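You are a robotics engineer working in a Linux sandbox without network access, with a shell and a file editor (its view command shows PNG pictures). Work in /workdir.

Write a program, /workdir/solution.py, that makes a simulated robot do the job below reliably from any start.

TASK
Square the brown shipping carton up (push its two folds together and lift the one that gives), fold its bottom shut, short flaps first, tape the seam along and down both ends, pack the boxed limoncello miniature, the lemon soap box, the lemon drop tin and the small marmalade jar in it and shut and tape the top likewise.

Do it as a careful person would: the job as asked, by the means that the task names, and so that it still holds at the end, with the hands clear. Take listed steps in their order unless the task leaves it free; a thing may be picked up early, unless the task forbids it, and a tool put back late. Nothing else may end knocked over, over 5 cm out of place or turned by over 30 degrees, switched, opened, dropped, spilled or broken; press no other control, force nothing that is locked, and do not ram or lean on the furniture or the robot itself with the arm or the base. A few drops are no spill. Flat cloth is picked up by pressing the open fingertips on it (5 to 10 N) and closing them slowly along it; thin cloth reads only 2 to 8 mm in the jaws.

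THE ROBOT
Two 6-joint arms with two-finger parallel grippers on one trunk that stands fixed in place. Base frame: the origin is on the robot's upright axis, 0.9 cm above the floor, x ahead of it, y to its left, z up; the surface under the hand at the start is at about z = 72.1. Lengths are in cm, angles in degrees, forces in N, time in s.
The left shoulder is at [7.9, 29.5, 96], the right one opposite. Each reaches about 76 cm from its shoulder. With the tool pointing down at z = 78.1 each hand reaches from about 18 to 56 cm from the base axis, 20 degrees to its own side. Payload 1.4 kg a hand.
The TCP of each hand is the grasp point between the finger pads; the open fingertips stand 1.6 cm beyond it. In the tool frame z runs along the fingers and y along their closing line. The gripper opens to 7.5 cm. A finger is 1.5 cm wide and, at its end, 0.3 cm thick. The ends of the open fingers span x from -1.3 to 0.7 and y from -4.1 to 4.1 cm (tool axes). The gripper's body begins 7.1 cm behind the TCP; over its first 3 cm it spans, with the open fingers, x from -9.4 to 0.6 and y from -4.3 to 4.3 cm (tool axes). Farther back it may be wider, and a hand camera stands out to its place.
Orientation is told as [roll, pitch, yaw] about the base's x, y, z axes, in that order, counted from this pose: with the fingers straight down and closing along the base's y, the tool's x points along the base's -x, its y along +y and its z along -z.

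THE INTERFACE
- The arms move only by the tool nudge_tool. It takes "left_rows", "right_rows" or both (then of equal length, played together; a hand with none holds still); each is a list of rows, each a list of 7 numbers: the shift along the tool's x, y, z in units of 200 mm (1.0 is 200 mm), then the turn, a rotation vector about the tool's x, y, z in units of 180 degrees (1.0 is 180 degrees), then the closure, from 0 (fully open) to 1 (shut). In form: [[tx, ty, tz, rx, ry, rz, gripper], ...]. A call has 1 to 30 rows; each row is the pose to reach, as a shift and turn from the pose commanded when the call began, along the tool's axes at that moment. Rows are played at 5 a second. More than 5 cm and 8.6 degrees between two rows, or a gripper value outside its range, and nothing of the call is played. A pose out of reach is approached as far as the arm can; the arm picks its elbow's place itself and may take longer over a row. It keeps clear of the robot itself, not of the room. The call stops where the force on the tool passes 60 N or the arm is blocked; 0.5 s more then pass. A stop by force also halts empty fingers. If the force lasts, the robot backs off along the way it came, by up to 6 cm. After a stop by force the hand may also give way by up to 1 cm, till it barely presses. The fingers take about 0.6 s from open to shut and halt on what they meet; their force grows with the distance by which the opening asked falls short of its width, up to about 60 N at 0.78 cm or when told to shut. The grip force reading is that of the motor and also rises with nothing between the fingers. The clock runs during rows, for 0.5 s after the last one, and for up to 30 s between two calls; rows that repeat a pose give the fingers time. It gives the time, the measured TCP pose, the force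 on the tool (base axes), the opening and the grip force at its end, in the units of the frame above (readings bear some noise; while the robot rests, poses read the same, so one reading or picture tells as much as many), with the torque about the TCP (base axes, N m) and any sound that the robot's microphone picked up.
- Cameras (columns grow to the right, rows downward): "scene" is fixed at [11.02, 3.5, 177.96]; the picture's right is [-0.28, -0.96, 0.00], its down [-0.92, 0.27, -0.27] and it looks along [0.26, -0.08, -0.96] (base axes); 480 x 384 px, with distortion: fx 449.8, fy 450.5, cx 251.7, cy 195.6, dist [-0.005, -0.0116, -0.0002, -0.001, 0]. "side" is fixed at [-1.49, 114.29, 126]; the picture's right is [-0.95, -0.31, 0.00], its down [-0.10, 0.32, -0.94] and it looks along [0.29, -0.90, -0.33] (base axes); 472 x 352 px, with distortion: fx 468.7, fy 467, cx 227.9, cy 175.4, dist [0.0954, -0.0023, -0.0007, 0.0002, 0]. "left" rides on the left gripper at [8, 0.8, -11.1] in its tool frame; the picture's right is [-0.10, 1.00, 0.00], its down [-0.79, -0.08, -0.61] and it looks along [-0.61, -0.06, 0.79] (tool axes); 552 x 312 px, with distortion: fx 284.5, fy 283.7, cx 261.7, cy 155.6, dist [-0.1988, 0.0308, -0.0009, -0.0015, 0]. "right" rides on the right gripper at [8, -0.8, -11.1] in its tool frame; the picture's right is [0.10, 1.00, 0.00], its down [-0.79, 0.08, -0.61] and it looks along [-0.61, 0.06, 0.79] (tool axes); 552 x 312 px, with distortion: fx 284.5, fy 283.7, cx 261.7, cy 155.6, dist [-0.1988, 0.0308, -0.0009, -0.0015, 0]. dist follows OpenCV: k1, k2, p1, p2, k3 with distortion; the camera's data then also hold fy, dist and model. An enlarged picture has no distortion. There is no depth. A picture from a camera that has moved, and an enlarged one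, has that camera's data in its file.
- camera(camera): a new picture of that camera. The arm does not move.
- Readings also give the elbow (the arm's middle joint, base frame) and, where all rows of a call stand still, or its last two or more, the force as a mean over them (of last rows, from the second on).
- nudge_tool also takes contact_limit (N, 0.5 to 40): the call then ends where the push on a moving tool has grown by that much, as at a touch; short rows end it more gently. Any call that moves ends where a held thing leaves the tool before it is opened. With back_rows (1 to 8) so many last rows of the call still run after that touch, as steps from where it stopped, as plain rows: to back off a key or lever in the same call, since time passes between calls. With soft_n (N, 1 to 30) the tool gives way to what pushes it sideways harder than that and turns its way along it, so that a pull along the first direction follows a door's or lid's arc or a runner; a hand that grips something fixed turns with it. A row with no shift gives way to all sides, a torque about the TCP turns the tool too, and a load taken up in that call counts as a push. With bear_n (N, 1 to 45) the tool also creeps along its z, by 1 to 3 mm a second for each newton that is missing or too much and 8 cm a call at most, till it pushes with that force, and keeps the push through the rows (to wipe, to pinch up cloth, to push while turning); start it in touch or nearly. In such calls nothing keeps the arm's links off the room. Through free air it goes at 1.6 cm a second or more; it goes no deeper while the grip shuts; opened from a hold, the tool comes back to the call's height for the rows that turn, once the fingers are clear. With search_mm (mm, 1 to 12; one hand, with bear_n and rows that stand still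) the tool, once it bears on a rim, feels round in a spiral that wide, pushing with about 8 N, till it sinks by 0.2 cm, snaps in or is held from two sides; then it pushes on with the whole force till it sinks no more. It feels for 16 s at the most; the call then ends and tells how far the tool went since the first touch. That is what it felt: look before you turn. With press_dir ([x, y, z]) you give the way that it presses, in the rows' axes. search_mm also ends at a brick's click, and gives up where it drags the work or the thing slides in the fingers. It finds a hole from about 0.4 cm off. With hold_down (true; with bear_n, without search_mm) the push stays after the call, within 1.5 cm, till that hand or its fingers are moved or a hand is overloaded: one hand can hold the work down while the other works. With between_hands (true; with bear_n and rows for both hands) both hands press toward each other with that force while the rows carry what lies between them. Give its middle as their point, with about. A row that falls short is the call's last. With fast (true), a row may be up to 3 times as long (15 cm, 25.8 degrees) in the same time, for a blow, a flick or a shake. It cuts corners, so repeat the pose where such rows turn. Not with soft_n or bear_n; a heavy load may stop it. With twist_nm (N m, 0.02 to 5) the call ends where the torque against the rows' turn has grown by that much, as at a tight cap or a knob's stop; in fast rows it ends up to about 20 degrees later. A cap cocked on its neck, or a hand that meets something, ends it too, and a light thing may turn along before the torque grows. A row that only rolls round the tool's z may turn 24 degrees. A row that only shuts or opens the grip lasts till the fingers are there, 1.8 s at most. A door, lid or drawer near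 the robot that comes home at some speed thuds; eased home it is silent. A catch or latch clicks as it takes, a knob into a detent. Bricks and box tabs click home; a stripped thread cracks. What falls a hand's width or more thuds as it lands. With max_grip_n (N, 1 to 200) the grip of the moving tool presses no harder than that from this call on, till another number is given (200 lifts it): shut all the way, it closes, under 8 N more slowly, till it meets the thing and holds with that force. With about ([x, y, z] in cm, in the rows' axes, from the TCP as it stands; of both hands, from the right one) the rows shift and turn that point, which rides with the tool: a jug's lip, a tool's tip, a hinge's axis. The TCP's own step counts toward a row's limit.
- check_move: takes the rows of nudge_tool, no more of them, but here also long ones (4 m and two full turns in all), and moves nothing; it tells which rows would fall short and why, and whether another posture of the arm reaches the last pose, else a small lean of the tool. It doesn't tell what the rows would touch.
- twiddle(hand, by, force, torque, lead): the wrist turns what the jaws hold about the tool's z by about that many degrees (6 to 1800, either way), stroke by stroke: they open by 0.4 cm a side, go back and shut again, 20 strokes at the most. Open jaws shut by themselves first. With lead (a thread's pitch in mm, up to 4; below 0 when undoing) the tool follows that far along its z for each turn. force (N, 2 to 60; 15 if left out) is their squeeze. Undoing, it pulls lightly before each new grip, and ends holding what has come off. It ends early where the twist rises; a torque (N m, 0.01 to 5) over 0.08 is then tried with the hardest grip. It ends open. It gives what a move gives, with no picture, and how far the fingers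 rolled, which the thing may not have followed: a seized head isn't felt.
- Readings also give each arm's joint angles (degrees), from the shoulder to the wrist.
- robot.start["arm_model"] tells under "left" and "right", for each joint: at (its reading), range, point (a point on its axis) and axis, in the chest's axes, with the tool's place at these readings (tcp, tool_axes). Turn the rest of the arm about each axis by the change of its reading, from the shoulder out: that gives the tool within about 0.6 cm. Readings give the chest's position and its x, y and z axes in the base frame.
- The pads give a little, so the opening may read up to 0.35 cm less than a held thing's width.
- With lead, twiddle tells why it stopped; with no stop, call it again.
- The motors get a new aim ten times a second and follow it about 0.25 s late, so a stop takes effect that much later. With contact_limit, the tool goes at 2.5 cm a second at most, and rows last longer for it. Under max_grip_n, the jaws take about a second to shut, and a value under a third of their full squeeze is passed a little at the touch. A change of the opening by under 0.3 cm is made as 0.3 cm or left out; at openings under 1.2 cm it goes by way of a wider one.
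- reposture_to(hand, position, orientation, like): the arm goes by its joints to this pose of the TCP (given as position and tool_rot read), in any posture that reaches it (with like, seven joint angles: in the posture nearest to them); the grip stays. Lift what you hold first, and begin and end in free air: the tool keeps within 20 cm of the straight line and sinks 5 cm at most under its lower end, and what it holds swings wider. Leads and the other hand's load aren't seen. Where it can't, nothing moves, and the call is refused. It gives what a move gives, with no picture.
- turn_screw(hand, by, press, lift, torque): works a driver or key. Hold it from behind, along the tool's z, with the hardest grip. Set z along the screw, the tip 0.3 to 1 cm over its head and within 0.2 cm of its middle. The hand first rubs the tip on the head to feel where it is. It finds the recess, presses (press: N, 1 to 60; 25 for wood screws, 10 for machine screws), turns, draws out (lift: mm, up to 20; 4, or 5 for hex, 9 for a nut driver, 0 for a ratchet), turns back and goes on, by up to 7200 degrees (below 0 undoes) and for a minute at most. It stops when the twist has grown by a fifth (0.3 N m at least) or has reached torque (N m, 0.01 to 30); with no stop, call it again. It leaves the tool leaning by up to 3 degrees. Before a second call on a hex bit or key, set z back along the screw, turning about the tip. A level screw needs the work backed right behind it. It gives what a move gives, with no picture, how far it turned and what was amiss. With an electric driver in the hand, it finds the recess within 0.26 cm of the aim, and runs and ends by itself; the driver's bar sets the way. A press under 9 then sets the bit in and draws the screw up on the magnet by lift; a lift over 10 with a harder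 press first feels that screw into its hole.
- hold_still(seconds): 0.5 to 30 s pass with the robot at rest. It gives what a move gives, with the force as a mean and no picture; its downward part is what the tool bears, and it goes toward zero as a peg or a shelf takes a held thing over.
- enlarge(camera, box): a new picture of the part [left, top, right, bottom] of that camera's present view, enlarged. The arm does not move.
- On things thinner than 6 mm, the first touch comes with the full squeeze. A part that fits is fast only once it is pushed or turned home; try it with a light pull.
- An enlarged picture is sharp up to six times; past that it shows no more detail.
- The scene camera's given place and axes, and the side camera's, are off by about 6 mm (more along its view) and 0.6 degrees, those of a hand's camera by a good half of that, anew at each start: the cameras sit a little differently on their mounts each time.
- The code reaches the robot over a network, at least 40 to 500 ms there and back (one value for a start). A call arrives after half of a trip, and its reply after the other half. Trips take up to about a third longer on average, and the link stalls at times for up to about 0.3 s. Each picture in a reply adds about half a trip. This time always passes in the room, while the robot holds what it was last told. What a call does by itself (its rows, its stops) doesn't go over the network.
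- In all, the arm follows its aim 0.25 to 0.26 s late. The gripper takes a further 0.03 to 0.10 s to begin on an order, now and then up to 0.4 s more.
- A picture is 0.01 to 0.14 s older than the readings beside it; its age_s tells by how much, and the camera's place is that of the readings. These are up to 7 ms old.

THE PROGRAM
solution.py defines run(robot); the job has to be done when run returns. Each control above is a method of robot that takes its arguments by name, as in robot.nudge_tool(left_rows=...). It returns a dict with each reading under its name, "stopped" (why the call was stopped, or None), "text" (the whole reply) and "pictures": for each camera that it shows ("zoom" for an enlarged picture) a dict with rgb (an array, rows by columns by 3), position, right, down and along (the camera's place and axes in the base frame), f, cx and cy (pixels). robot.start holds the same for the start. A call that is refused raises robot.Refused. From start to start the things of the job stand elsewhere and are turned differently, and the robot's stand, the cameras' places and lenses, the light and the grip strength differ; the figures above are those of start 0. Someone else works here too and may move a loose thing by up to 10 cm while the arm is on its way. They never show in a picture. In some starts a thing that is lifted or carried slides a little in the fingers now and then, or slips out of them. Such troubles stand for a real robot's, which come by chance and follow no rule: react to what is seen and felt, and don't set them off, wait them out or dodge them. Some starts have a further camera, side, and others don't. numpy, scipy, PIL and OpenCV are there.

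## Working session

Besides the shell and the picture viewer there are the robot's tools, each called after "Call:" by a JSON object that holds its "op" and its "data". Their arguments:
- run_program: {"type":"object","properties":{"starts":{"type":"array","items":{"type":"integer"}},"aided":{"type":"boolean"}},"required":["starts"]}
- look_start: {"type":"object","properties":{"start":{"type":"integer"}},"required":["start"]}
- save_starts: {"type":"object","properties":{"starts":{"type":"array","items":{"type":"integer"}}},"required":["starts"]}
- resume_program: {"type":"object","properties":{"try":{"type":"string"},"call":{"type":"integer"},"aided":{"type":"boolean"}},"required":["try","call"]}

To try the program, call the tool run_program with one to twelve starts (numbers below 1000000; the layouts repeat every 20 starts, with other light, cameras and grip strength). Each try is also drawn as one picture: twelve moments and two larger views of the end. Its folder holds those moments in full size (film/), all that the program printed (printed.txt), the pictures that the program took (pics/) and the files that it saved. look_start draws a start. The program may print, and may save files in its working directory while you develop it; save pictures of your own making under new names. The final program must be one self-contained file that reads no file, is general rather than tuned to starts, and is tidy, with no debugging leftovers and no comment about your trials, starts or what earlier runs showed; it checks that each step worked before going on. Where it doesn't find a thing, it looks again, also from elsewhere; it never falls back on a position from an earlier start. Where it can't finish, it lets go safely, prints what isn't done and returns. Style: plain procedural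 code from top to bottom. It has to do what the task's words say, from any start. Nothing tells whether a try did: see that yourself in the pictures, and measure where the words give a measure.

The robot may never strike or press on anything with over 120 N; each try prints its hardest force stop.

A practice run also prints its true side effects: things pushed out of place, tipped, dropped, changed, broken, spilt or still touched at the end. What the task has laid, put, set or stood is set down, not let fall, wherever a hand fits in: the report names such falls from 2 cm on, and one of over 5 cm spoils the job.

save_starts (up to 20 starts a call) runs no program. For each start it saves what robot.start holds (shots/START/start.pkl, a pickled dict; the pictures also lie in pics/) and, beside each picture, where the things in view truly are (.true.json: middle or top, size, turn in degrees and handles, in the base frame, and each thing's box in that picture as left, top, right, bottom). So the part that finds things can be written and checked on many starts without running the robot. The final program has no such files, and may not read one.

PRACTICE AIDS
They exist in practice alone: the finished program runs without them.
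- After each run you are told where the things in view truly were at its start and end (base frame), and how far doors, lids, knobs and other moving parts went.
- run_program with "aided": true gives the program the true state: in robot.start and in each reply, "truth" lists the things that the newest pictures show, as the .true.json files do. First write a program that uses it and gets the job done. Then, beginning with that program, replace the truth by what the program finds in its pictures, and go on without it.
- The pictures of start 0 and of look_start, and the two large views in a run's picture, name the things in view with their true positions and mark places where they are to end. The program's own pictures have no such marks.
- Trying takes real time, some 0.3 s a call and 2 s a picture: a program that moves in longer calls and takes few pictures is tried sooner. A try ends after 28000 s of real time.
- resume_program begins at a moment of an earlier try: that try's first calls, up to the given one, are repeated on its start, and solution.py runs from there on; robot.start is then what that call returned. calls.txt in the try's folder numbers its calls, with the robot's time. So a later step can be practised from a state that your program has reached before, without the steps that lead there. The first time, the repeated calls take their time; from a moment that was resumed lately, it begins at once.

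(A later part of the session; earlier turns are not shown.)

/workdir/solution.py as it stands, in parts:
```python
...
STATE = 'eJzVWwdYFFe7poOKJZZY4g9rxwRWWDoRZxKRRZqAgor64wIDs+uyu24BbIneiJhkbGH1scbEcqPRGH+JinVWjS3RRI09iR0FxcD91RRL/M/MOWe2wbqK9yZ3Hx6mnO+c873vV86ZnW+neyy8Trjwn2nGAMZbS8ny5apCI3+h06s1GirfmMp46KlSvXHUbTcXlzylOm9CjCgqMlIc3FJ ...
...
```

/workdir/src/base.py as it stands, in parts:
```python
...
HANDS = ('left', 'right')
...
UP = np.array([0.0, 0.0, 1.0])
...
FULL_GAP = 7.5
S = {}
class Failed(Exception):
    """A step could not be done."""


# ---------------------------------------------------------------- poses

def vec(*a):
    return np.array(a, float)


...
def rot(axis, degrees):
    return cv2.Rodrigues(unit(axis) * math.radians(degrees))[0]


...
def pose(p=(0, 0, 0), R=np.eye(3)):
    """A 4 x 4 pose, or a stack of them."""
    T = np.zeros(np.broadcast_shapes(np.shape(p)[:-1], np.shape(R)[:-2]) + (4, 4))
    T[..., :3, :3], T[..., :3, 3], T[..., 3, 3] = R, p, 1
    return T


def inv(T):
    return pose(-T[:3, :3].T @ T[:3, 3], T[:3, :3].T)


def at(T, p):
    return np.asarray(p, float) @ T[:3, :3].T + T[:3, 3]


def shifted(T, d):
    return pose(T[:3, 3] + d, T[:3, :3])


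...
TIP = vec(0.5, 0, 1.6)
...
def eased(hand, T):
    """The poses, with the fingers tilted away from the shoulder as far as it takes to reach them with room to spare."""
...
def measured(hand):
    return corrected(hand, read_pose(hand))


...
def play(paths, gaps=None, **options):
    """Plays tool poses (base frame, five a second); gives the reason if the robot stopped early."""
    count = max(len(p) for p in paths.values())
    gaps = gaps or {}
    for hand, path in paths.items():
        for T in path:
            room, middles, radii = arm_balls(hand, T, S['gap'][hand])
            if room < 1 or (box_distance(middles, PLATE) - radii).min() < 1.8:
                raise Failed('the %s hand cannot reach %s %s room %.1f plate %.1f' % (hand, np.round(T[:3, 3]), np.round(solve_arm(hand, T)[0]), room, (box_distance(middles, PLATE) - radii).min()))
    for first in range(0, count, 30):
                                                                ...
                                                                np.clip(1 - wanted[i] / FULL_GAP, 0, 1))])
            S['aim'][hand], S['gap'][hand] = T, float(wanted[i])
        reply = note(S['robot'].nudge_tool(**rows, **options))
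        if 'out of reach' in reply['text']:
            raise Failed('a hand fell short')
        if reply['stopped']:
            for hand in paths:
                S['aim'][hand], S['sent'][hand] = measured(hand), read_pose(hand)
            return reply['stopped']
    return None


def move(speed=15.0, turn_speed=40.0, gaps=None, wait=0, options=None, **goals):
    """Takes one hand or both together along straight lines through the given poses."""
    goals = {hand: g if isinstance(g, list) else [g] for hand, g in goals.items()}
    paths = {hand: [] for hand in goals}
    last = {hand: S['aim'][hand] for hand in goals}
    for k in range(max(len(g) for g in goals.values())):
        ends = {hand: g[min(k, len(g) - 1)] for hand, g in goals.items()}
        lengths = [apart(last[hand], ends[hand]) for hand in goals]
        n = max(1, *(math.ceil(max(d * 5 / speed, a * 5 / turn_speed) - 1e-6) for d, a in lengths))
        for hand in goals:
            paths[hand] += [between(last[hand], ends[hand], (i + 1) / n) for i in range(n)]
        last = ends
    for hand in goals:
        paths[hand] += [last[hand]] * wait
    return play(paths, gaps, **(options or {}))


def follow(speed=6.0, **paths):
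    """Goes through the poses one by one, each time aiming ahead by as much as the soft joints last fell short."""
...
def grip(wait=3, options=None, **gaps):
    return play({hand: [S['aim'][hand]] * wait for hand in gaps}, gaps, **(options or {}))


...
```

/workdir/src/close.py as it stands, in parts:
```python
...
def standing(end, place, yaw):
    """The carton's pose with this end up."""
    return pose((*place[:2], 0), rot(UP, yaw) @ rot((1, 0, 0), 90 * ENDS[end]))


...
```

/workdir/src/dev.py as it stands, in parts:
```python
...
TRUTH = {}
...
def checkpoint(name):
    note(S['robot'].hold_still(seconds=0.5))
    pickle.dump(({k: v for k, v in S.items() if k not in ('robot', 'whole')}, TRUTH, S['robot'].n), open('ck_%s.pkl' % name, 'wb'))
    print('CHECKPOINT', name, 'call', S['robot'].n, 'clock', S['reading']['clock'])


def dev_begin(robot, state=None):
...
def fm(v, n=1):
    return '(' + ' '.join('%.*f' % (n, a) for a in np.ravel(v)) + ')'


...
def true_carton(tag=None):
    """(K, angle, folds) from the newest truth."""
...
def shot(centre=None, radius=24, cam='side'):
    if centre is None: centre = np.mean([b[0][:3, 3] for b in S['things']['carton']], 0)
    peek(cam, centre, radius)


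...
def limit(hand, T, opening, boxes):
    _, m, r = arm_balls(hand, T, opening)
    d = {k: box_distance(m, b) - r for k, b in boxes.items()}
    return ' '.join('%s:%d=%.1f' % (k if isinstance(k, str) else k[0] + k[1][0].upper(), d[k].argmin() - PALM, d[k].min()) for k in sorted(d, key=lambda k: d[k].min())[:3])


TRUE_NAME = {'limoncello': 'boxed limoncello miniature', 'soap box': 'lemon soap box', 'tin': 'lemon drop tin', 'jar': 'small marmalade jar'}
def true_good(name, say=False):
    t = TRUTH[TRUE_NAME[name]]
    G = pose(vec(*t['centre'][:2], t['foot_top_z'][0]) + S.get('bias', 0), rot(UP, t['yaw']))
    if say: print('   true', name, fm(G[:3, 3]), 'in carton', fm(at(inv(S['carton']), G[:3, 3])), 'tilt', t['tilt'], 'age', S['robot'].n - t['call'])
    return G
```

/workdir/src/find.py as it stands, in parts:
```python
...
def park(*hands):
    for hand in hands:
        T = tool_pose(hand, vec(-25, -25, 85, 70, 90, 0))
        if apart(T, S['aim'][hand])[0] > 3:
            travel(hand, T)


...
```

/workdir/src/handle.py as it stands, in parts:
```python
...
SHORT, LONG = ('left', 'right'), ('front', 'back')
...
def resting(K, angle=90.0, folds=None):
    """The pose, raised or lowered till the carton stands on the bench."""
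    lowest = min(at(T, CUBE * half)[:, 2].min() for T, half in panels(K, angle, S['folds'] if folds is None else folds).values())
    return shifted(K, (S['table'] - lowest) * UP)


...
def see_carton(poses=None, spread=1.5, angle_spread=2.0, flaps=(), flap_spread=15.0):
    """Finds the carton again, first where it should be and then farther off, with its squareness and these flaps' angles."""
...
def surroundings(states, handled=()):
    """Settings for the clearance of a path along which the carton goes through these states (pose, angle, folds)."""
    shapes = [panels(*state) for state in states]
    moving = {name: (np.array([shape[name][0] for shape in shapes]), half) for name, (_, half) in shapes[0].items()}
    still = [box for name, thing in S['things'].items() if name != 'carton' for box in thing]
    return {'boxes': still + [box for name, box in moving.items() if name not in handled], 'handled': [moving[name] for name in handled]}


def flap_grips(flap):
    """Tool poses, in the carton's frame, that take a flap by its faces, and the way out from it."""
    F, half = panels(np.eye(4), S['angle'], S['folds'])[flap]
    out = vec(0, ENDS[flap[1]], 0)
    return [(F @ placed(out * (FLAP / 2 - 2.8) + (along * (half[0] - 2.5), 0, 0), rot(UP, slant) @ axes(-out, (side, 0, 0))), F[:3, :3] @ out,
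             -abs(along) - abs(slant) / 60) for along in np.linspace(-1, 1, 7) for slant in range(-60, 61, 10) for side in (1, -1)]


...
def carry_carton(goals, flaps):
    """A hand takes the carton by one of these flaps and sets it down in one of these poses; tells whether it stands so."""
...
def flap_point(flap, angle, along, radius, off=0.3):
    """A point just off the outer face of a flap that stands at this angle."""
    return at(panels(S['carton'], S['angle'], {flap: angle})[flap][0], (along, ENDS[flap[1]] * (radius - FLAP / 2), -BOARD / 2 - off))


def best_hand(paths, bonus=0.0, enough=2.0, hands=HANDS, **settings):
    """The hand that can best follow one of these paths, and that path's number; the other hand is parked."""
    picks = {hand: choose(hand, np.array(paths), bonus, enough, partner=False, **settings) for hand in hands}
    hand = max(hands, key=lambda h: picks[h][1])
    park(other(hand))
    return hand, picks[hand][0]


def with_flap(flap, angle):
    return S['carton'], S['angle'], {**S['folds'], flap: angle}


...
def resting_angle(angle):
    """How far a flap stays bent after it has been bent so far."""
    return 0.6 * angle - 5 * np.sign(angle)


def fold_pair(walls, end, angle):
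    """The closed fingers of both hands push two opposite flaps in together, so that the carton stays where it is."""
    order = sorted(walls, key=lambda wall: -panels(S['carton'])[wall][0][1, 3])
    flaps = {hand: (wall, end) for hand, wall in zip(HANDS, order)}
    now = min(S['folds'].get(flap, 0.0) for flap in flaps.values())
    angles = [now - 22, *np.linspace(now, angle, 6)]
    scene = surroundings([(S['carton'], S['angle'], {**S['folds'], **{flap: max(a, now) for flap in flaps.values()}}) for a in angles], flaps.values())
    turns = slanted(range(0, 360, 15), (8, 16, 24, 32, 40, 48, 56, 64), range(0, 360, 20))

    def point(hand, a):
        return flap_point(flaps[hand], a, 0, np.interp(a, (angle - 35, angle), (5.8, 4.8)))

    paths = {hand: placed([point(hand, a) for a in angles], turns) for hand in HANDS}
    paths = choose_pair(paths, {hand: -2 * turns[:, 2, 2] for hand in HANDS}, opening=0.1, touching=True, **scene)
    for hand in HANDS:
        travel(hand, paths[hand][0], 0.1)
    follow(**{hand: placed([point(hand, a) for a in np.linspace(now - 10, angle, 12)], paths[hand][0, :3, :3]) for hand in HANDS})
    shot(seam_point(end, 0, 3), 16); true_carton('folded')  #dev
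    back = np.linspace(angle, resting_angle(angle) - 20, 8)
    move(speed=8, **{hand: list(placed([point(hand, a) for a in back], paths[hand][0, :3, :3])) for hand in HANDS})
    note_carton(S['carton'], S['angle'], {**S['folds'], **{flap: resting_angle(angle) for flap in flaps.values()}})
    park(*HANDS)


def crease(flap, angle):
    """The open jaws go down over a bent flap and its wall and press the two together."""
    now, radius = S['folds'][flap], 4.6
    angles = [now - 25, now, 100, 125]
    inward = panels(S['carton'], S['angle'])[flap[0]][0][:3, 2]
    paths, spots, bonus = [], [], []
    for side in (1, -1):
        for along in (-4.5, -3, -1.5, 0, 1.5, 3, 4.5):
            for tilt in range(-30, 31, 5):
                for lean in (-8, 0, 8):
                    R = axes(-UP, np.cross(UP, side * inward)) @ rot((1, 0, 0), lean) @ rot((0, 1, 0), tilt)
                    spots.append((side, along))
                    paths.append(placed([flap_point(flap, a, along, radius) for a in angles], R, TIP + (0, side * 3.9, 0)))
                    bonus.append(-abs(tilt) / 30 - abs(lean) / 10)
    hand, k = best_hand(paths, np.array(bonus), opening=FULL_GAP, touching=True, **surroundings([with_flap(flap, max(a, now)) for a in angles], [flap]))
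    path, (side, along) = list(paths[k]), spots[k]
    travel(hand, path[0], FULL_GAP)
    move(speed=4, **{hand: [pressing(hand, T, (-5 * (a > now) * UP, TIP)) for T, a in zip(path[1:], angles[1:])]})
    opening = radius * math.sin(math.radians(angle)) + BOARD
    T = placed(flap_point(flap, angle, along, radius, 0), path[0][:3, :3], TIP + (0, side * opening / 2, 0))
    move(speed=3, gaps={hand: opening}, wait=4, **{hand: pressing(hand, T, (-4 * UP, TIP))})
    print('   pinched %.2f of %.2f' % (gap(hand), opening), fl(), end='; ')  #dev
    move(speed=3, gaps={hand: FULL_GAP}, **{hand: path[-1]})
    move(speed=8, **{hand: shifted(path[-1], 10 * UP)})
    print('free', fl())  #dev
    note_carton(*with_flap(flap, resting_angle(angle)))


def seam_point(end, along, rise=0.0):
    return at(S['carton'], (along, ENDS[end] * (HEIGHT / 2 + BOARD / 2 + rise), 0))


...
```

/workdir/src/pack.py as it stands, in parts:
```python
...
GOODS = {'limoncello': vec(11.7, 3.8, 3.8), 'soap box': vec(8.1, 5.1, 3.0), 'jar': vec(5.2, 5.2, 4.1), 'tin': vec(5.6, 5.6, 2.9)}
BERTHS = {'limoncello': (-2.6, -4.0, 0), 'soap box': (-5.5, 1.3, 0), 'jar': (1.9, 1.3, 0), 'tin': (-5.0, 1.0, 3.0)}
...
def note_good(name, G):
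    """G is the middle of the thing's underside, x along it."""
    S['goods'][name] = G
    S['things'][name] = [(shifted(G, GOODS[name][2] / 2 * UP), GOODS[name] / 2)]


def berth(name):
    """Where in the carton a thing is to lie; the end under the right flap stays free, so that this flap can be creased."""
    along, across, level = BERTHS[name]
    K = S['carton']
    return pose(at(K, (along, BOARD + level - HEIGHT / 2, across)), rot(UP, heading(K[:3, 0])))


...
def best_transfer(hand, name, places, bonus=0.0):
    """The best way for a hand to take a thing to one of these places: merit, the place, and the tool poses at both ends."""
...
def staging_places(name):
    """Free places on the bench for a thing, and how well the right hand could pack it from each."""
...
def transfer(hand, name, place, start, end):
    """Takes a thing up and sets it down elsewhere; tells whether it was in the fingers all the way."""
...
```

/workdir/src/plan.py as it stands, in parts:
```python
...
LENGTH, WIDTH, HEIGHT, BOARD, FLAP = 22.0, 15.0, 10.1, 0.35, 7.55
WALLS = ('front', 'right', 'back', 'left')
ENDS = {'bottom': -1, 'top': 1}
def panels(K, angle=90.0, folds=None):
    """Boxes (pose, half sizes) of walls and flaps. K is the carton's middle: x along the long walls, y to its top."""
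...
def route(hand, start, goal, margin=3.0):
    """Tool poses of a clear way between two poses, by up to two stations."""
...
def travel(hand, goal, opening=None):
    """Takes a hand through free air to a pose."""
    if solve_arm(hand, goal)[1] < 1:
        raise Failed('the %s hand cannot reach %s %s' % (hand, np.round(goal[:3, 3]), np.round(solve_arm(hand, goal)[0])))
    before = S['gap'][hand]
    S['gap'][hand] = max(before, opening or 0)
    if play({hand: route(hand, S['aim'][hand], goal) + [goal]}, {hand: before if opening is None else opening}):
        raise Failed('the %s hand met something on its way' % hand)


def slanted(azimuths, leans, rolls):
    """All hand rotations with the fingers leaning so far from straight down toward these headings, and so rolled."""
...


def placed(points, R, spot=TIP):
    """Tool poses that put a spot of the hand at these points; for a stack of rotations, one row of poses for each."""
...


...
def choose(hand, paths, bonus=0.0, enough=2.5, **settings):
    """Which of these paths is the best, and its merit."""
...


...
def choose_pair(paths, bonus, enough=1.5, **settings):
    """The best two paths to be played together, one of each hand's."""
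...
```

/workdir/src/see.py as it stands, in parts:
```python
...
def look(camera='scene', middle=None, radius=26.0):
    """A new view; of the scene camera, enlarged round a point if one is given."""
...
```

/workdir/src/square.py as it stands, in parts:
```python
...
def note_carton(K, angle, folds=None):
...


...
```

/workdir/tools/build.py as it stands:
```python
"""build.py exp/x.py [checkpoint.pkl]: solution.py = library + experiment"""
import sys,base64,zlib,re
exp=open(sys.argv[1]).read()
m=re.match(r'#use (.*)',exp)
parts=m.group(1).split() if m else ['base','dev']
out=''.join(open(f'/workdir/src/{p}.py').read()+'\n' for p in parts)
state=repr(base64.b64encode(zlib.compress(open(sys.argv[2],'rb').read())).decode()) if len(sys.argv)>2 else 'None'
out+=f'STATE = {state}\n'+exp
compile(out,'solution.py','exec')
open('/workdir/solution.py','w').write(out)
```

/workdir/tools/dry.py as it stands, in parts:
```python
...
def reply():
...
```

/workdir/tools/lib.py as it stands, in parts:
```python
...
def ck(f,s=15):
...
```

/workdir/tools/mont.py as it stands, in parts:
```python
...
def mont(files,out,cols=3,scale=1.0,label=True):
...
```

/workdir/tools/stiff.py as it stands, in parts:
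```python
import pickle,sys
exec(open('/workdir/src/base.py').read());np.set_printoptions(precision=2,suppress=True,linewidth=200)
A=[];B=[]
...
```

View /workdir/view/a.png

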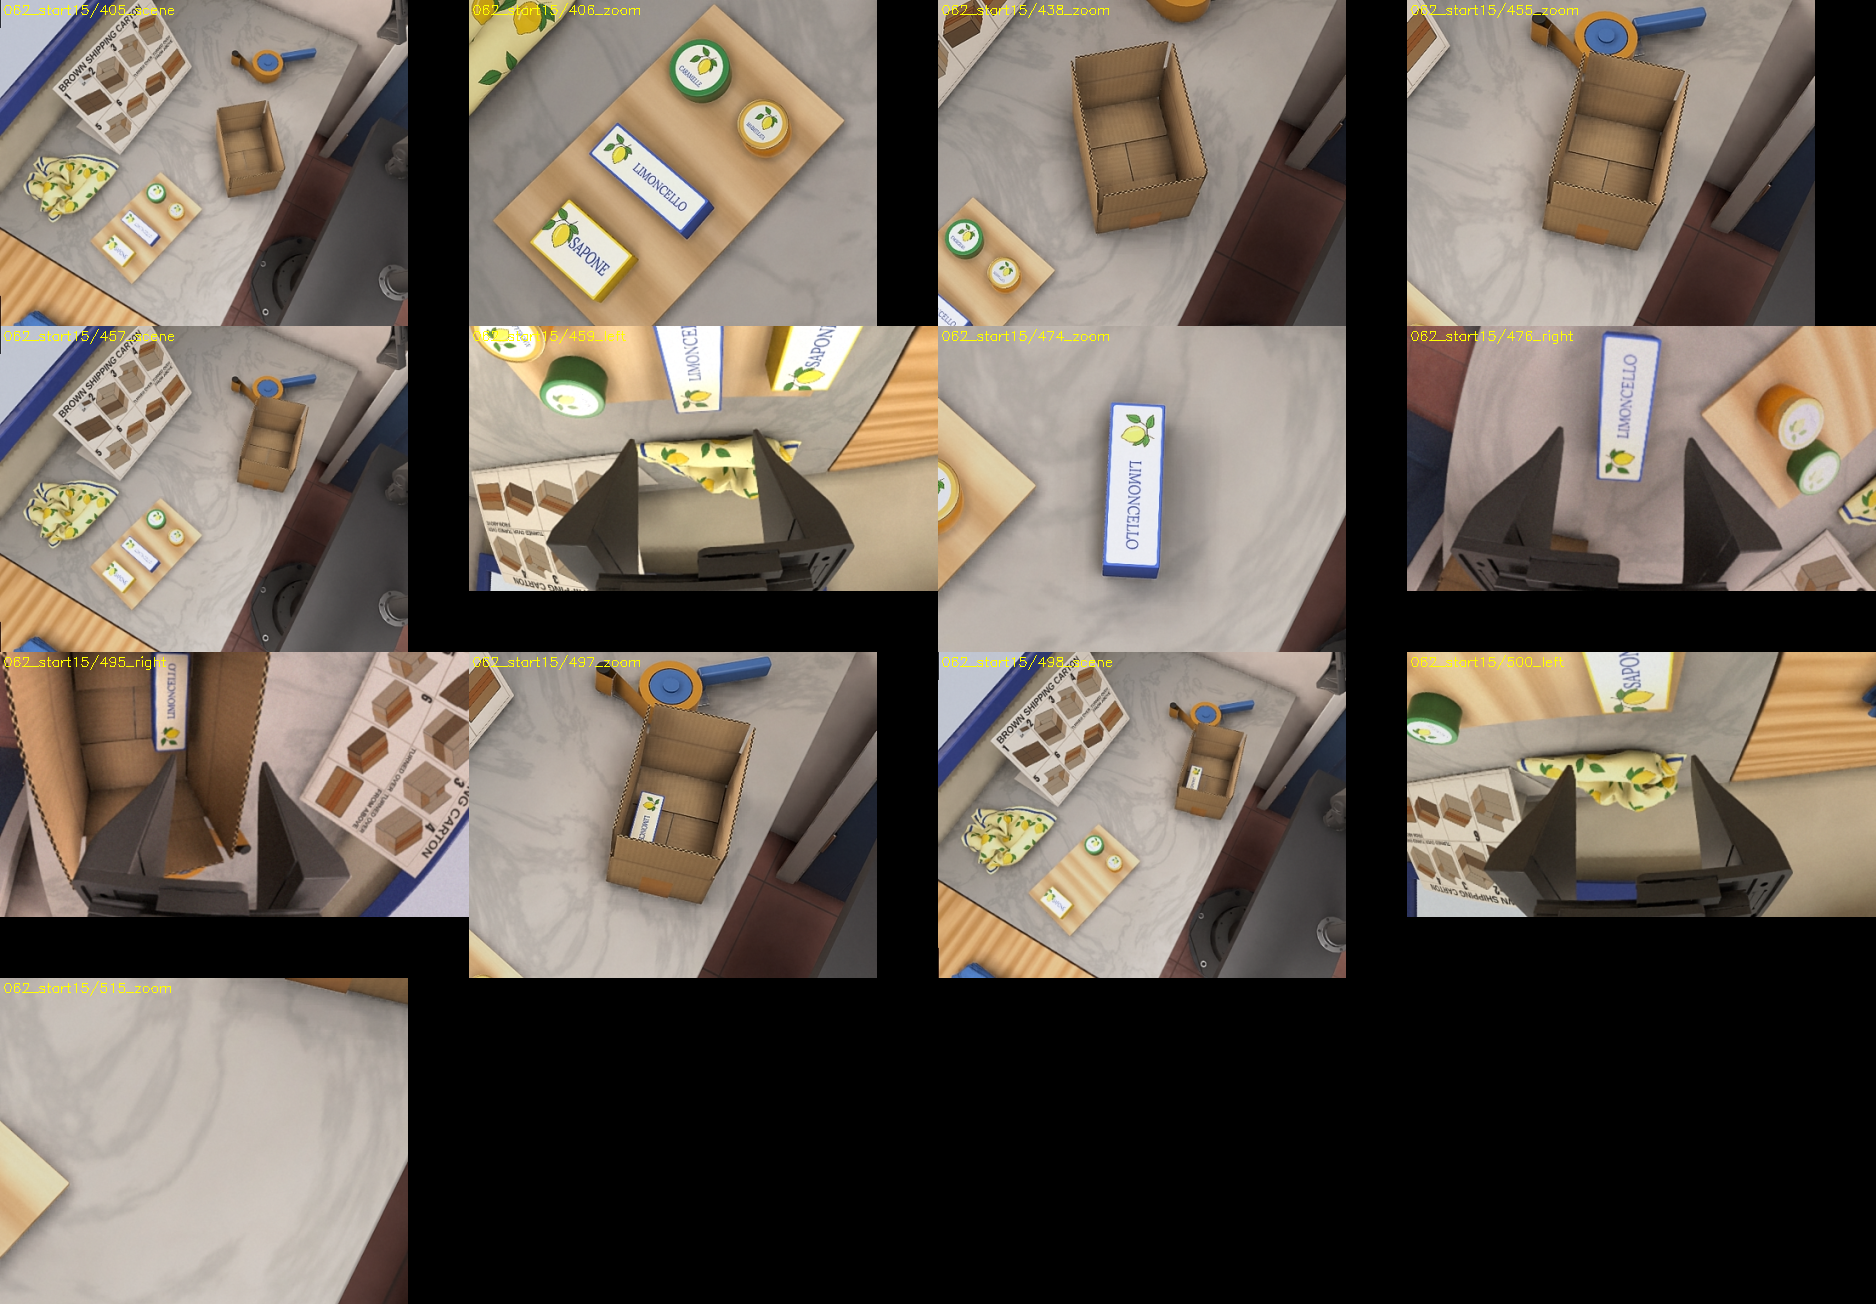

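```bash
cd /workdir && python - <<'E'
import re
s=open('/workdir/src/handle.py').read()
s=re.sub(r"def fold_pair.*?\n\n\ndef crease",'''def fold_pair(walls, end, angle):
    """The closed fingers of both hands push two opposite flaps in or out together, so that the carton stays where it is."""
    order = sorted(walls, key=lambda wall: -panels(S['carton'])[wall][0][1, 3])
    flaps, sense = {hand: (wall, end) for hand, wall in zip(HANDS, order)}, np.sign(angle)
    now = sense * min(sense * S['folds'].get(flap, 0.0) for flap in flaps.values())
    angles = np.linspace(now, angle, 6)
    scene = surroundings([(S['carton'], S['angle'], {**S['folds'], **dict.fromkeys(flaps.values(), a)}) for a in (now, *angles)], flaps.values())
    turns = slanted(range(0, 360, 15), (8, 16, 24, 32, 40, 48, 56, 64), range(0, 360, 20))

    def points(hand, steps):
        return [flap_point(flaps[hand], a, 0, np.interp(a, (max(angle, 35) - 35, max(angle, 35)), (5.8, 4.8)), sense) for a in steps]

    paths = {hand: placed(points(hand, (now - 22 * sense, *angles)), turns) for hand in HANDS}
    paths = choose_pair(paths, {hand: -2 * turns[:, 2, 2] for hand in HANDS}, opening=0.1, touching=True, **scene)
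    for hand in HANDS:
        travel(hand, paths[hand][0], 0.1)
    there = np.linspace(now - 10 * sense, angle, 4 + int(abs(angle - now) / 9))
    follow(**{hand: placed(points(hand, there), paths[hand][0, :3, :3]) for hand in HANDS})
    shot(seam_point(end, 0, 3), 16); true_carton('folded')  #dev
    back = np.linspace(angle, resting_angle(angle) - 20 * sense, 8)
    move(speed=8, **{hand: list(placed(points(hand, back), paths[hand][0, :3, :3])) for hand in HANDS})
    note_carton(S['carton'], S['angle'], {**S['folds'], **dict.fromkeys(flaps.values(), resting_angle(angle))})
    park(*HANDS)


def crease''',s,flags=re.S)
s=re.sub(r"def flap_point.*?\n\n\n",'''def flap_point(flap, angle, along, radius, side=1.0):
    """A point just off the outer face (with side -1, the inner one) of a flap that stands at this angle."""
    return at(panels(S['carton'], S['angle'], {flap: angle})[flap][0], (along, ENDS[flap[1]] * (radius - FLAP / 2), -0.48 * side))


''',s,flags=re.S,count=1)
s=s.replace("flap_point(flap, angle, along, radius, 0)","flap_point(flap, angle, along, radius, 0.4)")
open('/workdir/src/handle.py','w').write(s)
s=open('/workdir/src/base.py').read()
s=s.replace('''    """A step could not be done."""
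''','''    """A step could not be done."""


class Slipped(Failed):
    """What a hand held has left it."""
''')
s=s.replace('''            return reply['stopped']
''','''            raise (Slipped if 'left the tool' in reply['text'] else Failed)(str(reply['stopped']))
''').replace("; gives the reason if the robot stopped early.",".").replace("    return None\n\n\ndef move","\n\ndef move")
s=s.replace("    return play(paths, gaps, **(options","    play(paths, gaps, **(options").replace("    return play({hand: [S['aim']","    play({hand: [S['aim']")
open('/workdir/src/base.py','w').write(s)
s=open('/workdir/src/plan.py').read()
s=s.replace("""    if play({hand: route(hand, S['aim'][hand], goal) + [goal]}, {hand: before if opening is None else opening}):
        raise Failed('the %s hand met something on its way' % hand)
""","""    play({hand: route(hand, S['aim'][hand], goal) + [goal]}, {hand: before if opening is None else opening})
""")
open('/workdir/src/plan.py','w').write(s)
E
cat > exp/p1.py <<'E'
#use base plan see find square handle tape close pack dev
def bench_margin(p): return p[...,0]-33-0.1*p[...,1]
def run(robot):
    robot=dev_begin(robot,STATE); S['whole']=look(); S['goods']={}
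    S['bias']=S['carton'][:3,3]-true_carton('now')[0][:3,3]; S['bias'][2]=S['table']-TRUTH['order board']['foot_top_z'][0]; S['bias'][1]=0.2
    for n in GOODS: del S['things'][TRUE_NAME[n]]; note_good(n,true_good(n))
    t=TRUTH['order board']; S['things']['board']=[(pose(t['centre']+S['bias'],rot(UP,t['yaw'])),vec(*t['size'])/2)]
    note_carton(S['carton'],90,{(w,'bottom'):90 for w in WALLS})
    for ws in (SHORT,LONG): fold_pair(ws,'top',-42); see_carton(flaps=[(w,'top') for w in ws])
    carry_carton([standing('top',(44,-28),-80)],[(w,'top') for w in WALLS]); true_carton('moved'); checkpoint('opened')
    for n in BERTHS:
      for k in range(5):
        look(); note_good(n,true_good(n))
        hand='right'; m,place,a,b=best_transfer('right',n,[berth(n)])
        if m<0:
            places,ease=staging_places(n); keep=np.argsort(-ease)[:150]; hand='left'
            m,place,a,b=best_transfer('left',n,places[keep],2*np.minimum(ease[keep],1.6))
        travel(hand,eased(hand,shifted(a,4*UP)@pose((0,0,-4))),FULL_GAP); look(hand)
        try: transfer(hand,n,place,a,b)
        except Slipped:
            S['held'][hand]=None; park(hand); continue
        if hand=='right': del S['things'][n]; look('right'); park('right'); see_carton(); true_good(n,True); break
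        park(hand)
    checkpoint('packed')
E
python tools/build.py exp/p1.py runs/061_start15/ck_flipped.pkl && python tools/dry.py 15 v | grep 'carry\|dry'
```

```text
   carry right 2.4 0 9
dry ok
```

Call:
{"op": "resume_program", "data": {"try": "061_start15", "call": 344, "aided": true}}

```text
start 15: the program ran to its end; ended at 1365 s after 227 calls; force stops 0; side effects: none; picture: runs/063_start15/film.png
truly, at the start (base frame, cm): brown shipping carton middle [49.6, -11.7, 72.2], turned -96.0 degrees; boxed limoncello miniature middle [62.2, 21.3, 74.7], turned 172.0 degrees; brown shipping carton inside top [45.1, -11.2, 79.9], turned -96.0 degrees; lemon soap box middle [63.9, 29.9, 74.3], turned 172.0 degrees; lemon drop tin middle [64.5, 9.8, 74.2], turned 169.0 degrees; small marmalade jar middle [55.7, 11.5, 74.8], turned 169.0 degrees; brown shipping carton front bottom flap middle [40.7, -10.8, 72.2], turned to 0.0 degrees (shut 90.0, open 0.0); brown shipping carton back bottom flap middle [39.2, -25.7, 73.1], turned to 0.0 degrees (shut 90.0, open 0.0); brown shipping carton left bottom flap middle [41.5, -7.3, 72.8], turned to 0.0 degrees (shut 90.0, open 0.0); brown shipping carton back wall middle [48.0, -26.6, 73.1], turned to 178.0 degrees (shut 90.0, open 0.0); brown shipping carton left wall middle [49.9, -8.2, 72.8], turned to 2.0 degrees (shut 90.0, open 0.0); terracotta tile middle [45.8, 64.3, 72.5], turned -88.0 degrees; brown shipping carton front top flap middle [58.4, -12.6, 72.2], turned to 0.0 degrees (shut 90.0, open 0.0); brown shipping carton left top flap middle [58.4, -9.1, 72.8], turned to 0.0 degrees (shut 90.0, open 0.0); brown shipping carton back top flap middle [56.9, -27.5, 73.1], turned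 to 0.0 degrees (shut 90.0, open 0.0); folded blue t-shirt middle [65.2, 64.1, 77.2], turned -87.0 degrees
truly, at the end (base frame, cm): brown shipping carton middle [51.3, -26.3, 77.2], turned -80.0 degrees; boxed limoncello miniature middle [48.8, -24.4, 74.6], turned 100.0 degrees; lemon soap box middle [41.8, -22.9, 74.3], turned -80.0 degrees; lemon drop tin middle [41.9, -23.1, 77.3], turned -110.0 degrees; small marmalade jar middle [42.7, -29.9, 74.6], turned -64.0 degrees; brown shipping carton back top flap middle [36.2, -29.4, 86.1], turned to -1.5 degrees (shut 90.0, open 0.0); brown shipping carton right top flap middle [46.0, -39.8, 85.6], turned to -14.3 degrees (shut 90.0, open 0.0); brown shipping carton front top flap middle [51.3, -26.3, 86.1], turned to 1.0 degrees (shut 90.0, open 0.0); brown shipping carton left top flap middle [41.6, -16.1, 85.7], turned to -10.9 degrees (shut 90.0, open 0.0); brown shipping carton back wall middle [36.3, -29.4, 77.2], turned to 91.4 degrees (shut 90.0, open 0.0)
truly, parts that move: brown shipping carton front bottom flap turns from 90 (shut) to 0 (open) degrees: 0 at the start, 0 to 90.2 on the way, 90.1 at the end; brown shipping carton back bottom flap turns from 90 (shut) to 0 (open) degrees: 0 at the start, 0 to 90.2 on the way, 90.1 at the end; brown shipping carton left bottom flap turns from 90 (shut) to 0 (open) degrees: 0 at the start, 0 to 89.9 on the way, 89.8 at the end; brown shipping carton back wall turns from 90 (shut) to 0 (open) degrees: 178 at the start, 91.4 to 178 on the way, 91.4 at the end; brown shipping carton left wall turns from 90 (shut) to 0 (open) degrees: 2 at the start, 2 to 88.6 on the way, 88.6 at the end; brown shipping carton front top flap turns from 90 (shut) to 0 (open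) degrees: 0 at the start, -0.1 to 1 on the way, 1 at the end; brown shipping carton left top flap turns from 90 (shut) to 0 (open) degrees: 0 at the start, -26.8 to 0 on the way, -10.9 at the end; brown shipping carton back top flap turns from 90 (shut) to 0 (open) degrees: 0 at the start, -1.5 to 0.9 on the way, -1.5 at the end
 77.2) e az -49 z -0.00 fz 1.00 nz 0.00 ang 88.9  
   apart 5.1
[356] folded carton (46.2 -14.3 77.2) e az -49 z -0.00 fz 1.00 nz -0.00 ang 88.6  fb=90 rb=90 lb=90 rt=-33 lt=-27
   seen (46.2 -14.0 76.6) az -50 (89.0 -11.6 -15.6) share 0.78 wide 0.0
   apart 5.2
[371] folded carton (42.1 -17.9 77.2) e az -49 z -0.00 fz 1.00 nz -0.00 ang 88.6  rb=90 lb=90 bb=90 rt=-14 lt=-11
   seen (42.2 -17.6 76.6) az -49 (89.0 1.2 -0.9) share 0.73 wide 0.3
   carry right 2.4 0 9
   seen (44.2 -27.7 76.6) az -79 (88.5) share 0.72 wide 0.0
[391] moved carton (44.1 -28.0 77.2) e az -79 z -0.00 fz 1.00 nz -0.00 ang 88.6  bt=-1 rt=-14 lt=-11
CHECKPOINT opened call 392 clock 978.3
   take -403.5 put -1.9 pitch 12
   take 1.7 put 1.9 pitch -30
   grip 4.00 7.6 at l (0.06 0.08 0.67)(-2 0 0)
   gap 3.88 at l (-0.32 -0.03 1.41)(-2 2 1)
   take 1.8 put -0.0 pitch -12
   grip 3.86 13.6 at r (-0.22 0.03 0.79)(-2 -2 -0)
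   gap 3.86 at r (0.28 0.29 1.53)(0 0 1)
   seen (44.2 -27.7 76.6) az -79 (88.5) share 0.67 wide 0.0
   true limoncello (47.7 -24.4 71.7) in carton (-2.6 -4.8 -4.0) tilt 3 age 0
   take -403.8 put 0.2 pitch 24
   take 1.8 put 1.8 pitch -36
   grip 5.19 16.0 at l (-0.12 -0.24 0.17)(-0 0 -0)
   gap 5.19 at l (-0.08 -0.03 0.78)(-6 6 3)
   take 1.9 put 0.2 pitch 24
   grip 5.17 8.6 at r (-1.09 0.04 0.56)(-2 -0 1)
   gap 5.15 at r (-1.11 0.22 1.38)(-1 -0 2)
   seen (43.8 -27.5 76.6) az -80 (88.5) share 0.68 wide 0.0
   true soap box (41.8 -22.7 72.0) in carton (-5.1 -4.5 1.2) tilt 0 age 0
   take 0.6 put -3.3 pitch -36
   take 1.9 put 2.0 pitch 18
   grip 4.74 15.0 at l (-0.39 -0.77 1.29)(-2 1 1)
   gap 4.74 at l (-0.50 -0.69 1.45)(-3 2 2)
   take 2.0 put 0.7 pitch -12
   grip 4.78 14.2 at r (-0.30 -0.10 0.96)(1 1 0)
   gap 4.78 at r (-0.26 -0.11 1.21)(4 -0 -0)
   seen (43.8 -27.5 76.6) az -80 (88.5) share 0.66 wide 0.0
   true jar (42.7 -29.7 71.6) in carton (1.9 -4.9 1.5) tilt 5 age 0
   take -0.3 put -6.8 pitch -54
   take 1.7 put 1.7 pitch -42
   grip 0.00 0.1 at l (-0.33 -0.05 0.25)(-2 2 1)
   gap 0.00 at l (0.29 0.10 0.60)(-4 2 5)
   take -403.1 put 0.6 pitch 18
   take 1.7 put 1.7 pitch -42
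   grip 5.68 13.8 at l (-0.37 0.03 0.35)(2 -0 1)
   gap 5.68 at l (0.50 -0.05 1.00)(-2 1 2)
   take 1.9 put 0.9 pitch -24
   grip 5.83 8.9 at r (0.01 -0.08 0.54)(-0 -0 -0)
   gap 5.83 at r (-0.06 0.09 0.86)(2 1 2)
   seen (43.8 -27.5 76.6) az -80 (88.5) share 0.67 wide 0.0
   true tin (41.9 -22.9 75.1) in carton (-4.9 -1.4 1.1) tilt 0 age 0
CHECKPOINT packed call 571 clock 1364.8
```

```bash
cd /workdir && python - <<'E'
import sys,glob
sys.path.insert(0,'tools')
from mont import mont
fs=[f for f in sorted(glob.glob('runs/063_start15/pics/*.png')) if '/000_' not in f and 'scene' not in f]
print(len(fs)); mont([fs[0],fs[2]]+[f for f in fs if 'left' in f or 'right' in f][2:]+fs[-1:],'view/a.png',5,0.7)
E
```

```text
22
```

View /workdir/view/a.png

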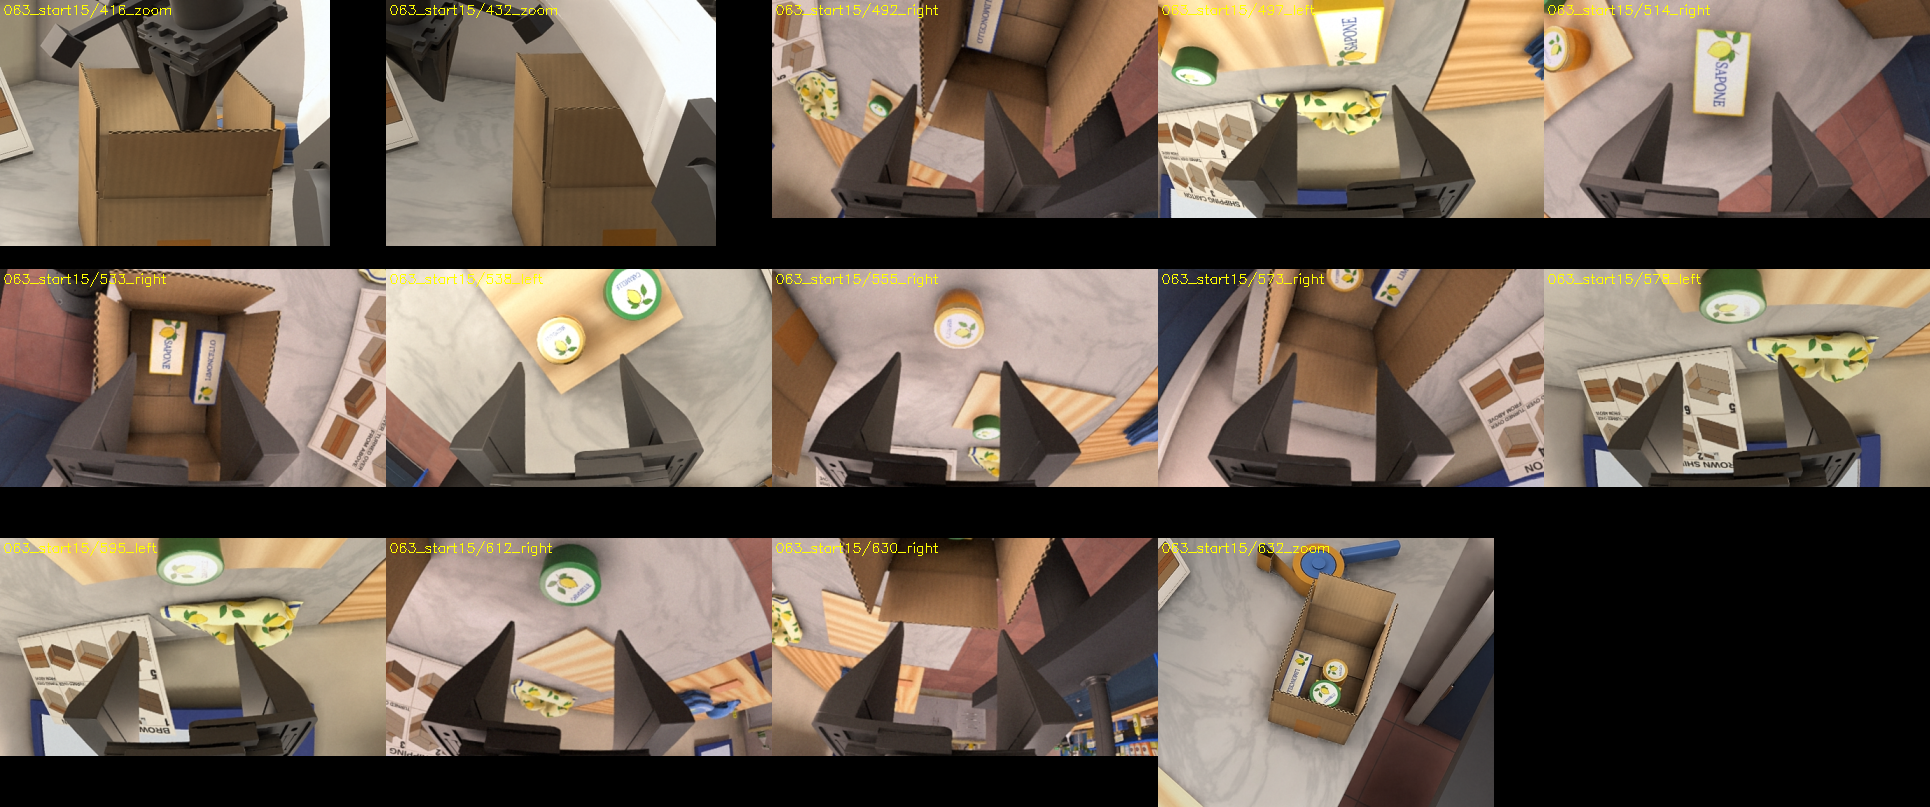

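```bash
cd /workdir && python - <<'E'
import re
s=open('/workdir/src/handle.py').read()
s=re.sub(r"def bend\(.*?\n\n\ndef resting_angle",'''def pin(flap, mates, scene):
    """The closed fingers of the left hand push a flap level and stay on it, clear of these poses of the right hand."""
    turns = slanted(range(0, 360, 15), (16, 24, 32, 40, 48, 56), range(0, 360, 20))
    places = (-3, 0, 3)
    paths = np.concatenate([placed([flap_point(flap, 98, along, 5)] * len(mates), turns) for along in places])
    place, k = divmod(choose('left', paths, -2 * paths[:, 0, 2, 2], 1.5, opening=0.1, touching=True, partner=mates, **scene)[0], len(turns))
    way = placed([flap_point(flap, a, places[place], 5) for a in np.linspace(S['folds'][flap] - 20, 102, 8)], turns[k])
    travel('left', way[0], 0.1)
    follow(left=way[1:])
    note_carton(*with_flap(flap, 95))


def bend(flap, angle, pinned=None):
    """A hand takes a flap by its faces and turns it about its crease; the left hand may pin a short flap under it meanwhile."""
    K, opening, now = S['carton'], 3.5, S['folds'].get(flap, 0.0)
    rest = resting_angle(angle)
    angles = [now, *np.linspace(now, angle, 5), rest, rest]
    turns = [panels(*with_flap(flap, a))[flap][0] @ inv(panels(*with_flap(flap, now))[flap][0]) @ K for a in angles]
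    grips = flap_grips(flap)
    paths = [[T @ shifted(G, 4.5 * out * (k in (0, 7))) for k, T in enumerate(turns)] for G, out, _ in grips]
    states = [(K, S['angle'], {**S['folds'], flap: a, pinned: 98}) for a in angles]
    bonus = [liking / 3 + 0.1 * G[0, 3] * bool(pinned) for G, _, liking in grips]
    hand, k = best_hand(paths, np.array(bonus), hands=HANDS[bool(pinned):], opening=opening, **surroundings(states))
    path = paths[k]
    if pinned:
        pin(pinned, np.array(path), surroundings(states, [pinned]))
    travel(hand, path[0], opening)
    move(speed=6, **{hand: path[1]})
    grip(wait=5, **{hand: 0})
    move(speed=6, turn_speed=25, wait=2, **{hand: path[2:6]})
    shot(seam_point(flap[1], 0, 3), 16); true_carton('bent')  #dev
    move(speed=6, turn_speed=25, **{hand: path[6]})
    grip(**{hand: opening})
    move(speed=8, **{hand: path[7]})
    note_carton(*with_flap(flap, rest))
    if pinned:
        move(speed=5, left=shifted(measured('left'), 2 * UP) @ pose((0, 0, -5)))


def resting_angle''',s,flags=re.S)
open('/workdir/src/handle.py','w').write(s)
E
cat > exp/p2.py <<'E'
#use base plan see find square handle tape close pack dev
def run(robot):
    robot=dev_begin(robot,STATE); S['whole']=look(); S['verbose']=2
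    F=[(w,'top') for w in WALLS]
    carry_carton([standing('top',(45,-14),-47)],F); true_carton('moved'); checkpoint('back')
    fold_pair(SHORT,'top',108); see_carton(flaps=F[1::2])
    crease(('right','top'),155); park(*HANDS); see_carton(flaps=F[1::2]); checkpoint('creased')
    bend(('front','top'),60,('left','top')); park(*HANDS); see_carton(flaps=F); true_carton('one')
    bend(('back','top'),48); park(*HANDS); see_carton(flaps=F); true_carton('two')
    fold_pair(LONG,'top',88); see_carton(flaps=F); true_carton('long'); checkpoint('closed')
E
python tools/build.py exp/p2.py runs/063_start15/ck_packed.pkl && python tools/dry.py 15 v | grep 'choose\|dry'
```

```text
   choose l free 2.8@1 room 18 z (0.53 -0.55 -0.64) q (59 33 86 11 100 7)
   choose r free 3.0@3 room 20 z (0.01 0.01 -1.00) q (10 23 90 67 90 57)
   choose l free 2.1@6 room 41 z (0.53 0.00 -0.85) q (52 47 78 34 115 68)
   choose r free 1.8@6 room 30 z (0.29 0.29 -0.91) q (10 37 94 29 77 -12)
   choose l free -1.1@3 room -117 z (0.00 0.00 -1.00) q (45 83 14 84 90 90)
   choose r free 2.0@3 room 19 z (0.06 0.06 -1.00) q (9 49 74 53 87 -36)
   choose r free 0.7@5 room 15 z (0.67 -0.06 -0.74) q (45 19 117 14 121 -88)
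   choose l free -4.9@2 room 24 z (-0.00 -0.83 -0.56) q (27 53 96 -2 42 92)
   choose l free -0.2@5 room 37 z (0.44 -0.77 -0.46) q (47 19 121 -23 78 21)
   choose r free -3.3@1 room 6 z (0.44 -0.77 -0.46) q (39 41 98 59 151 -97)
   choose l free 5.2@6 room 10 z (0.17 -0.62 -0.77) q (36 58 60 29 66 28)
   choose r free 6.2@6 room 32 z (0.04 0.13 -0.99) q (10 32 98 46 83 76)
dry ok
```

```bash
cd /workdir && cat > /tmp/t2.py <<'E'
import os; os.environ['PARTS']='base plan see find square handle tape close pack dev'
exec(open('/workdir/tools/lib.py').read())
ck('063_start15/ck_packed.pkl'); S['verbose']=2
for yaw in (-47,-65,-85):
 for wall,angle in (('front',45),('front',60),('back',45)):
  note_carton(resting(standing('top',(45,-14),yaw)),90,{**S['folds'],('left','top'):98,('right','top'):88,('front','top'):0,('back','top'):0})
  K=S['carton']; flap=(wall,'top'); pinned=('left','top'); now=0; rest=resting_angle(angle)
  angles = [now, *np.linspace(now, angle, 5), rest, rest]
  turns = [panels(*with_flap(flap, a))[flap][0] @ inv(panels(*with_flap(flap, now))[flap][0]) @ K for a in angles]
  grips = flap_grips(flap)
  R = np.array([[T @ shifted(G, 4.5 * out * (k in (0, 7))) for k, T in enumerate(turns)] for G, out, _ in grips])
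  t = slanted(range(0, 360, 15), (24, 32, 40, 48, 56,64), range(0, 360, 20))
  L = np.concatenate([placed([flap_point(pinned, 98, along, 4.5)] * 8, t) for along in (-4,-2,0,2,4)])
  print(yaw,wall,angle)
  p=choose_pair({'left':L,'right':R},{'left':-2*L[:,0,2,2],'right':np.array([g[2] for g in grips])/3},opening=3.5,touching=True,**surroundings([with_flap(flap,a) for a in angles],[pinned,flap]))
  print('     ',fm(at(inv(K)@p['left'][1],TIP)),fm(at(inv(K)@p['right'][1],TIP)),limit('left',p['left'][0],0.1,panels(*with_flap(flap,angle))))
E
python /tmp/t2.py
```

```text
-47 front 45
   choose l free 1.5@0 room 26 z (0.32 -0.56 -0.77) q (47 34 111 -4 81 -90)
   choose r free 2.2@5 room 10 z (0.49 -0.01 -0.87) q (25 24 100 29 103 -107)
   apart 3.9
      (-6.7 4.5 -4.0) (8.1 9.8 -7.7) frontT:-15=-0.7 leftT:-31=0.1 left:-23=2.3
-47 front 60
   choose l free 1.7@3 room 22 z (-0.20 -0.35 -0.91) q (46 56 57 60 67 -93)
   choose r free 0.7@5 room 10 z (0.73 -0.20 -0.66) q (52 26 112 18 134 -79)
   apart -4.1
      (-6.7 4.5 -0.0) (-5.4 9.8 -7.7) frontT:-19=-0.8 leftT:-31=0.2 backT:-1=2.2
-47 back 45
   choose l free 0.5@0 room 12 z (0.19 -0.72 -0.67) q (41 34 118 -14 65 -105)
   choose r free -0.4@5 room 4 z (0.45 -0.76 -0.46) q (29 35 87 56 152 62)
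   apart 2.6
      (-6.7 4.5 -4.0) (8.1 9.8 7.7) leftT:-31=0.1 frontT:2=0.7 left:-21=1.7
-65 front 45
   choose l free 1.8@2 room 38 z (0.29 -0.29 -0.91) q (43 41 88 26 89 78)
   choose r free 0.9@5 room -17 z (0.17 0.46 -0.87) q (12 26 90 48 66 -103)
   apart 5.1
      (-6.7 4.5 2.0) (5.4 9.8 -7.7) frontT:-11=-0.9 leftT:-32=0.2 left:-26=3.0
-65 front 60
   choose l free 1.5@0 room 40 z (0.29 -0.29 -0.91) q (41 43 85 28 88 76)
   choose r free -1.8@5 room -17 z (0.29 0.51 -0.81) q (11 17 108 30 63 -104)
   apart 5.3
      (-6.7 4.5 0.0) (5.4 9.8 -7.7) frontT:-21=-0.6 leftT:-32=0.2 backT:15=2.6
-65 back 45
   choose l free 2.4@2 room 32 z (-0.00 -0.41 -0.91) q (44 48 72 43 73 -84)
   choose r free 2.8@5 room -44 z (-0.51 0.32 -0.80) q (-1 69 27 116 72 65)
   apart 5.7
      (-6.7 4.5 -2.0) (5.4 9.8 7.7) backT:-11=-0.2 leftT:-31=0.2 frontT:2=2.5
-85 front 45
   choose l free 2.3@6 room 48 z (0.20 -0.35 -0.91) q (38 47 79 32 81 60)
   choose r free 1.7@1 room 11 z (0.28 0.53 -0.80) q (4 26 101 31 60 89)
   apart 5.0
      (-6.7 4.5 2.0) (0.0 9.8 -7.7) frontT:-11=-0.8 leftT:-32=0.2 left:-26=2.9
-85 front 60
   choose l free 2.9@0 room 46 z (0.35 -0.20 -0.91) q (41 46 78 32 94 70)
   choose r free 0.4@5 room 4 z (0.34 0.67 -0.66) q (-8 28 108 23 45 75)
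   apart 10.8
      (-6.7 4.5 0.0) (5.4 9.8 -7.7) frontT:-21=-0.7 leftT:-32=0.2 backT:14=2.9
-85 back 45
   choose l free 1.8@0 room 30 z (-0.00 -0.41 -0.91) q (34 51 74 41 70 86)
   choose r free -2.3@1 room 8 z (-0.26 0.85 -0.46) q (9 40 98 58 29 97)
   apart 2.6
      (-6.7 4.5 2.0) (-8.1 9.8 7.7) backT:-8=-0.3 leftT:-32=0.2 left:-22=1.4
```

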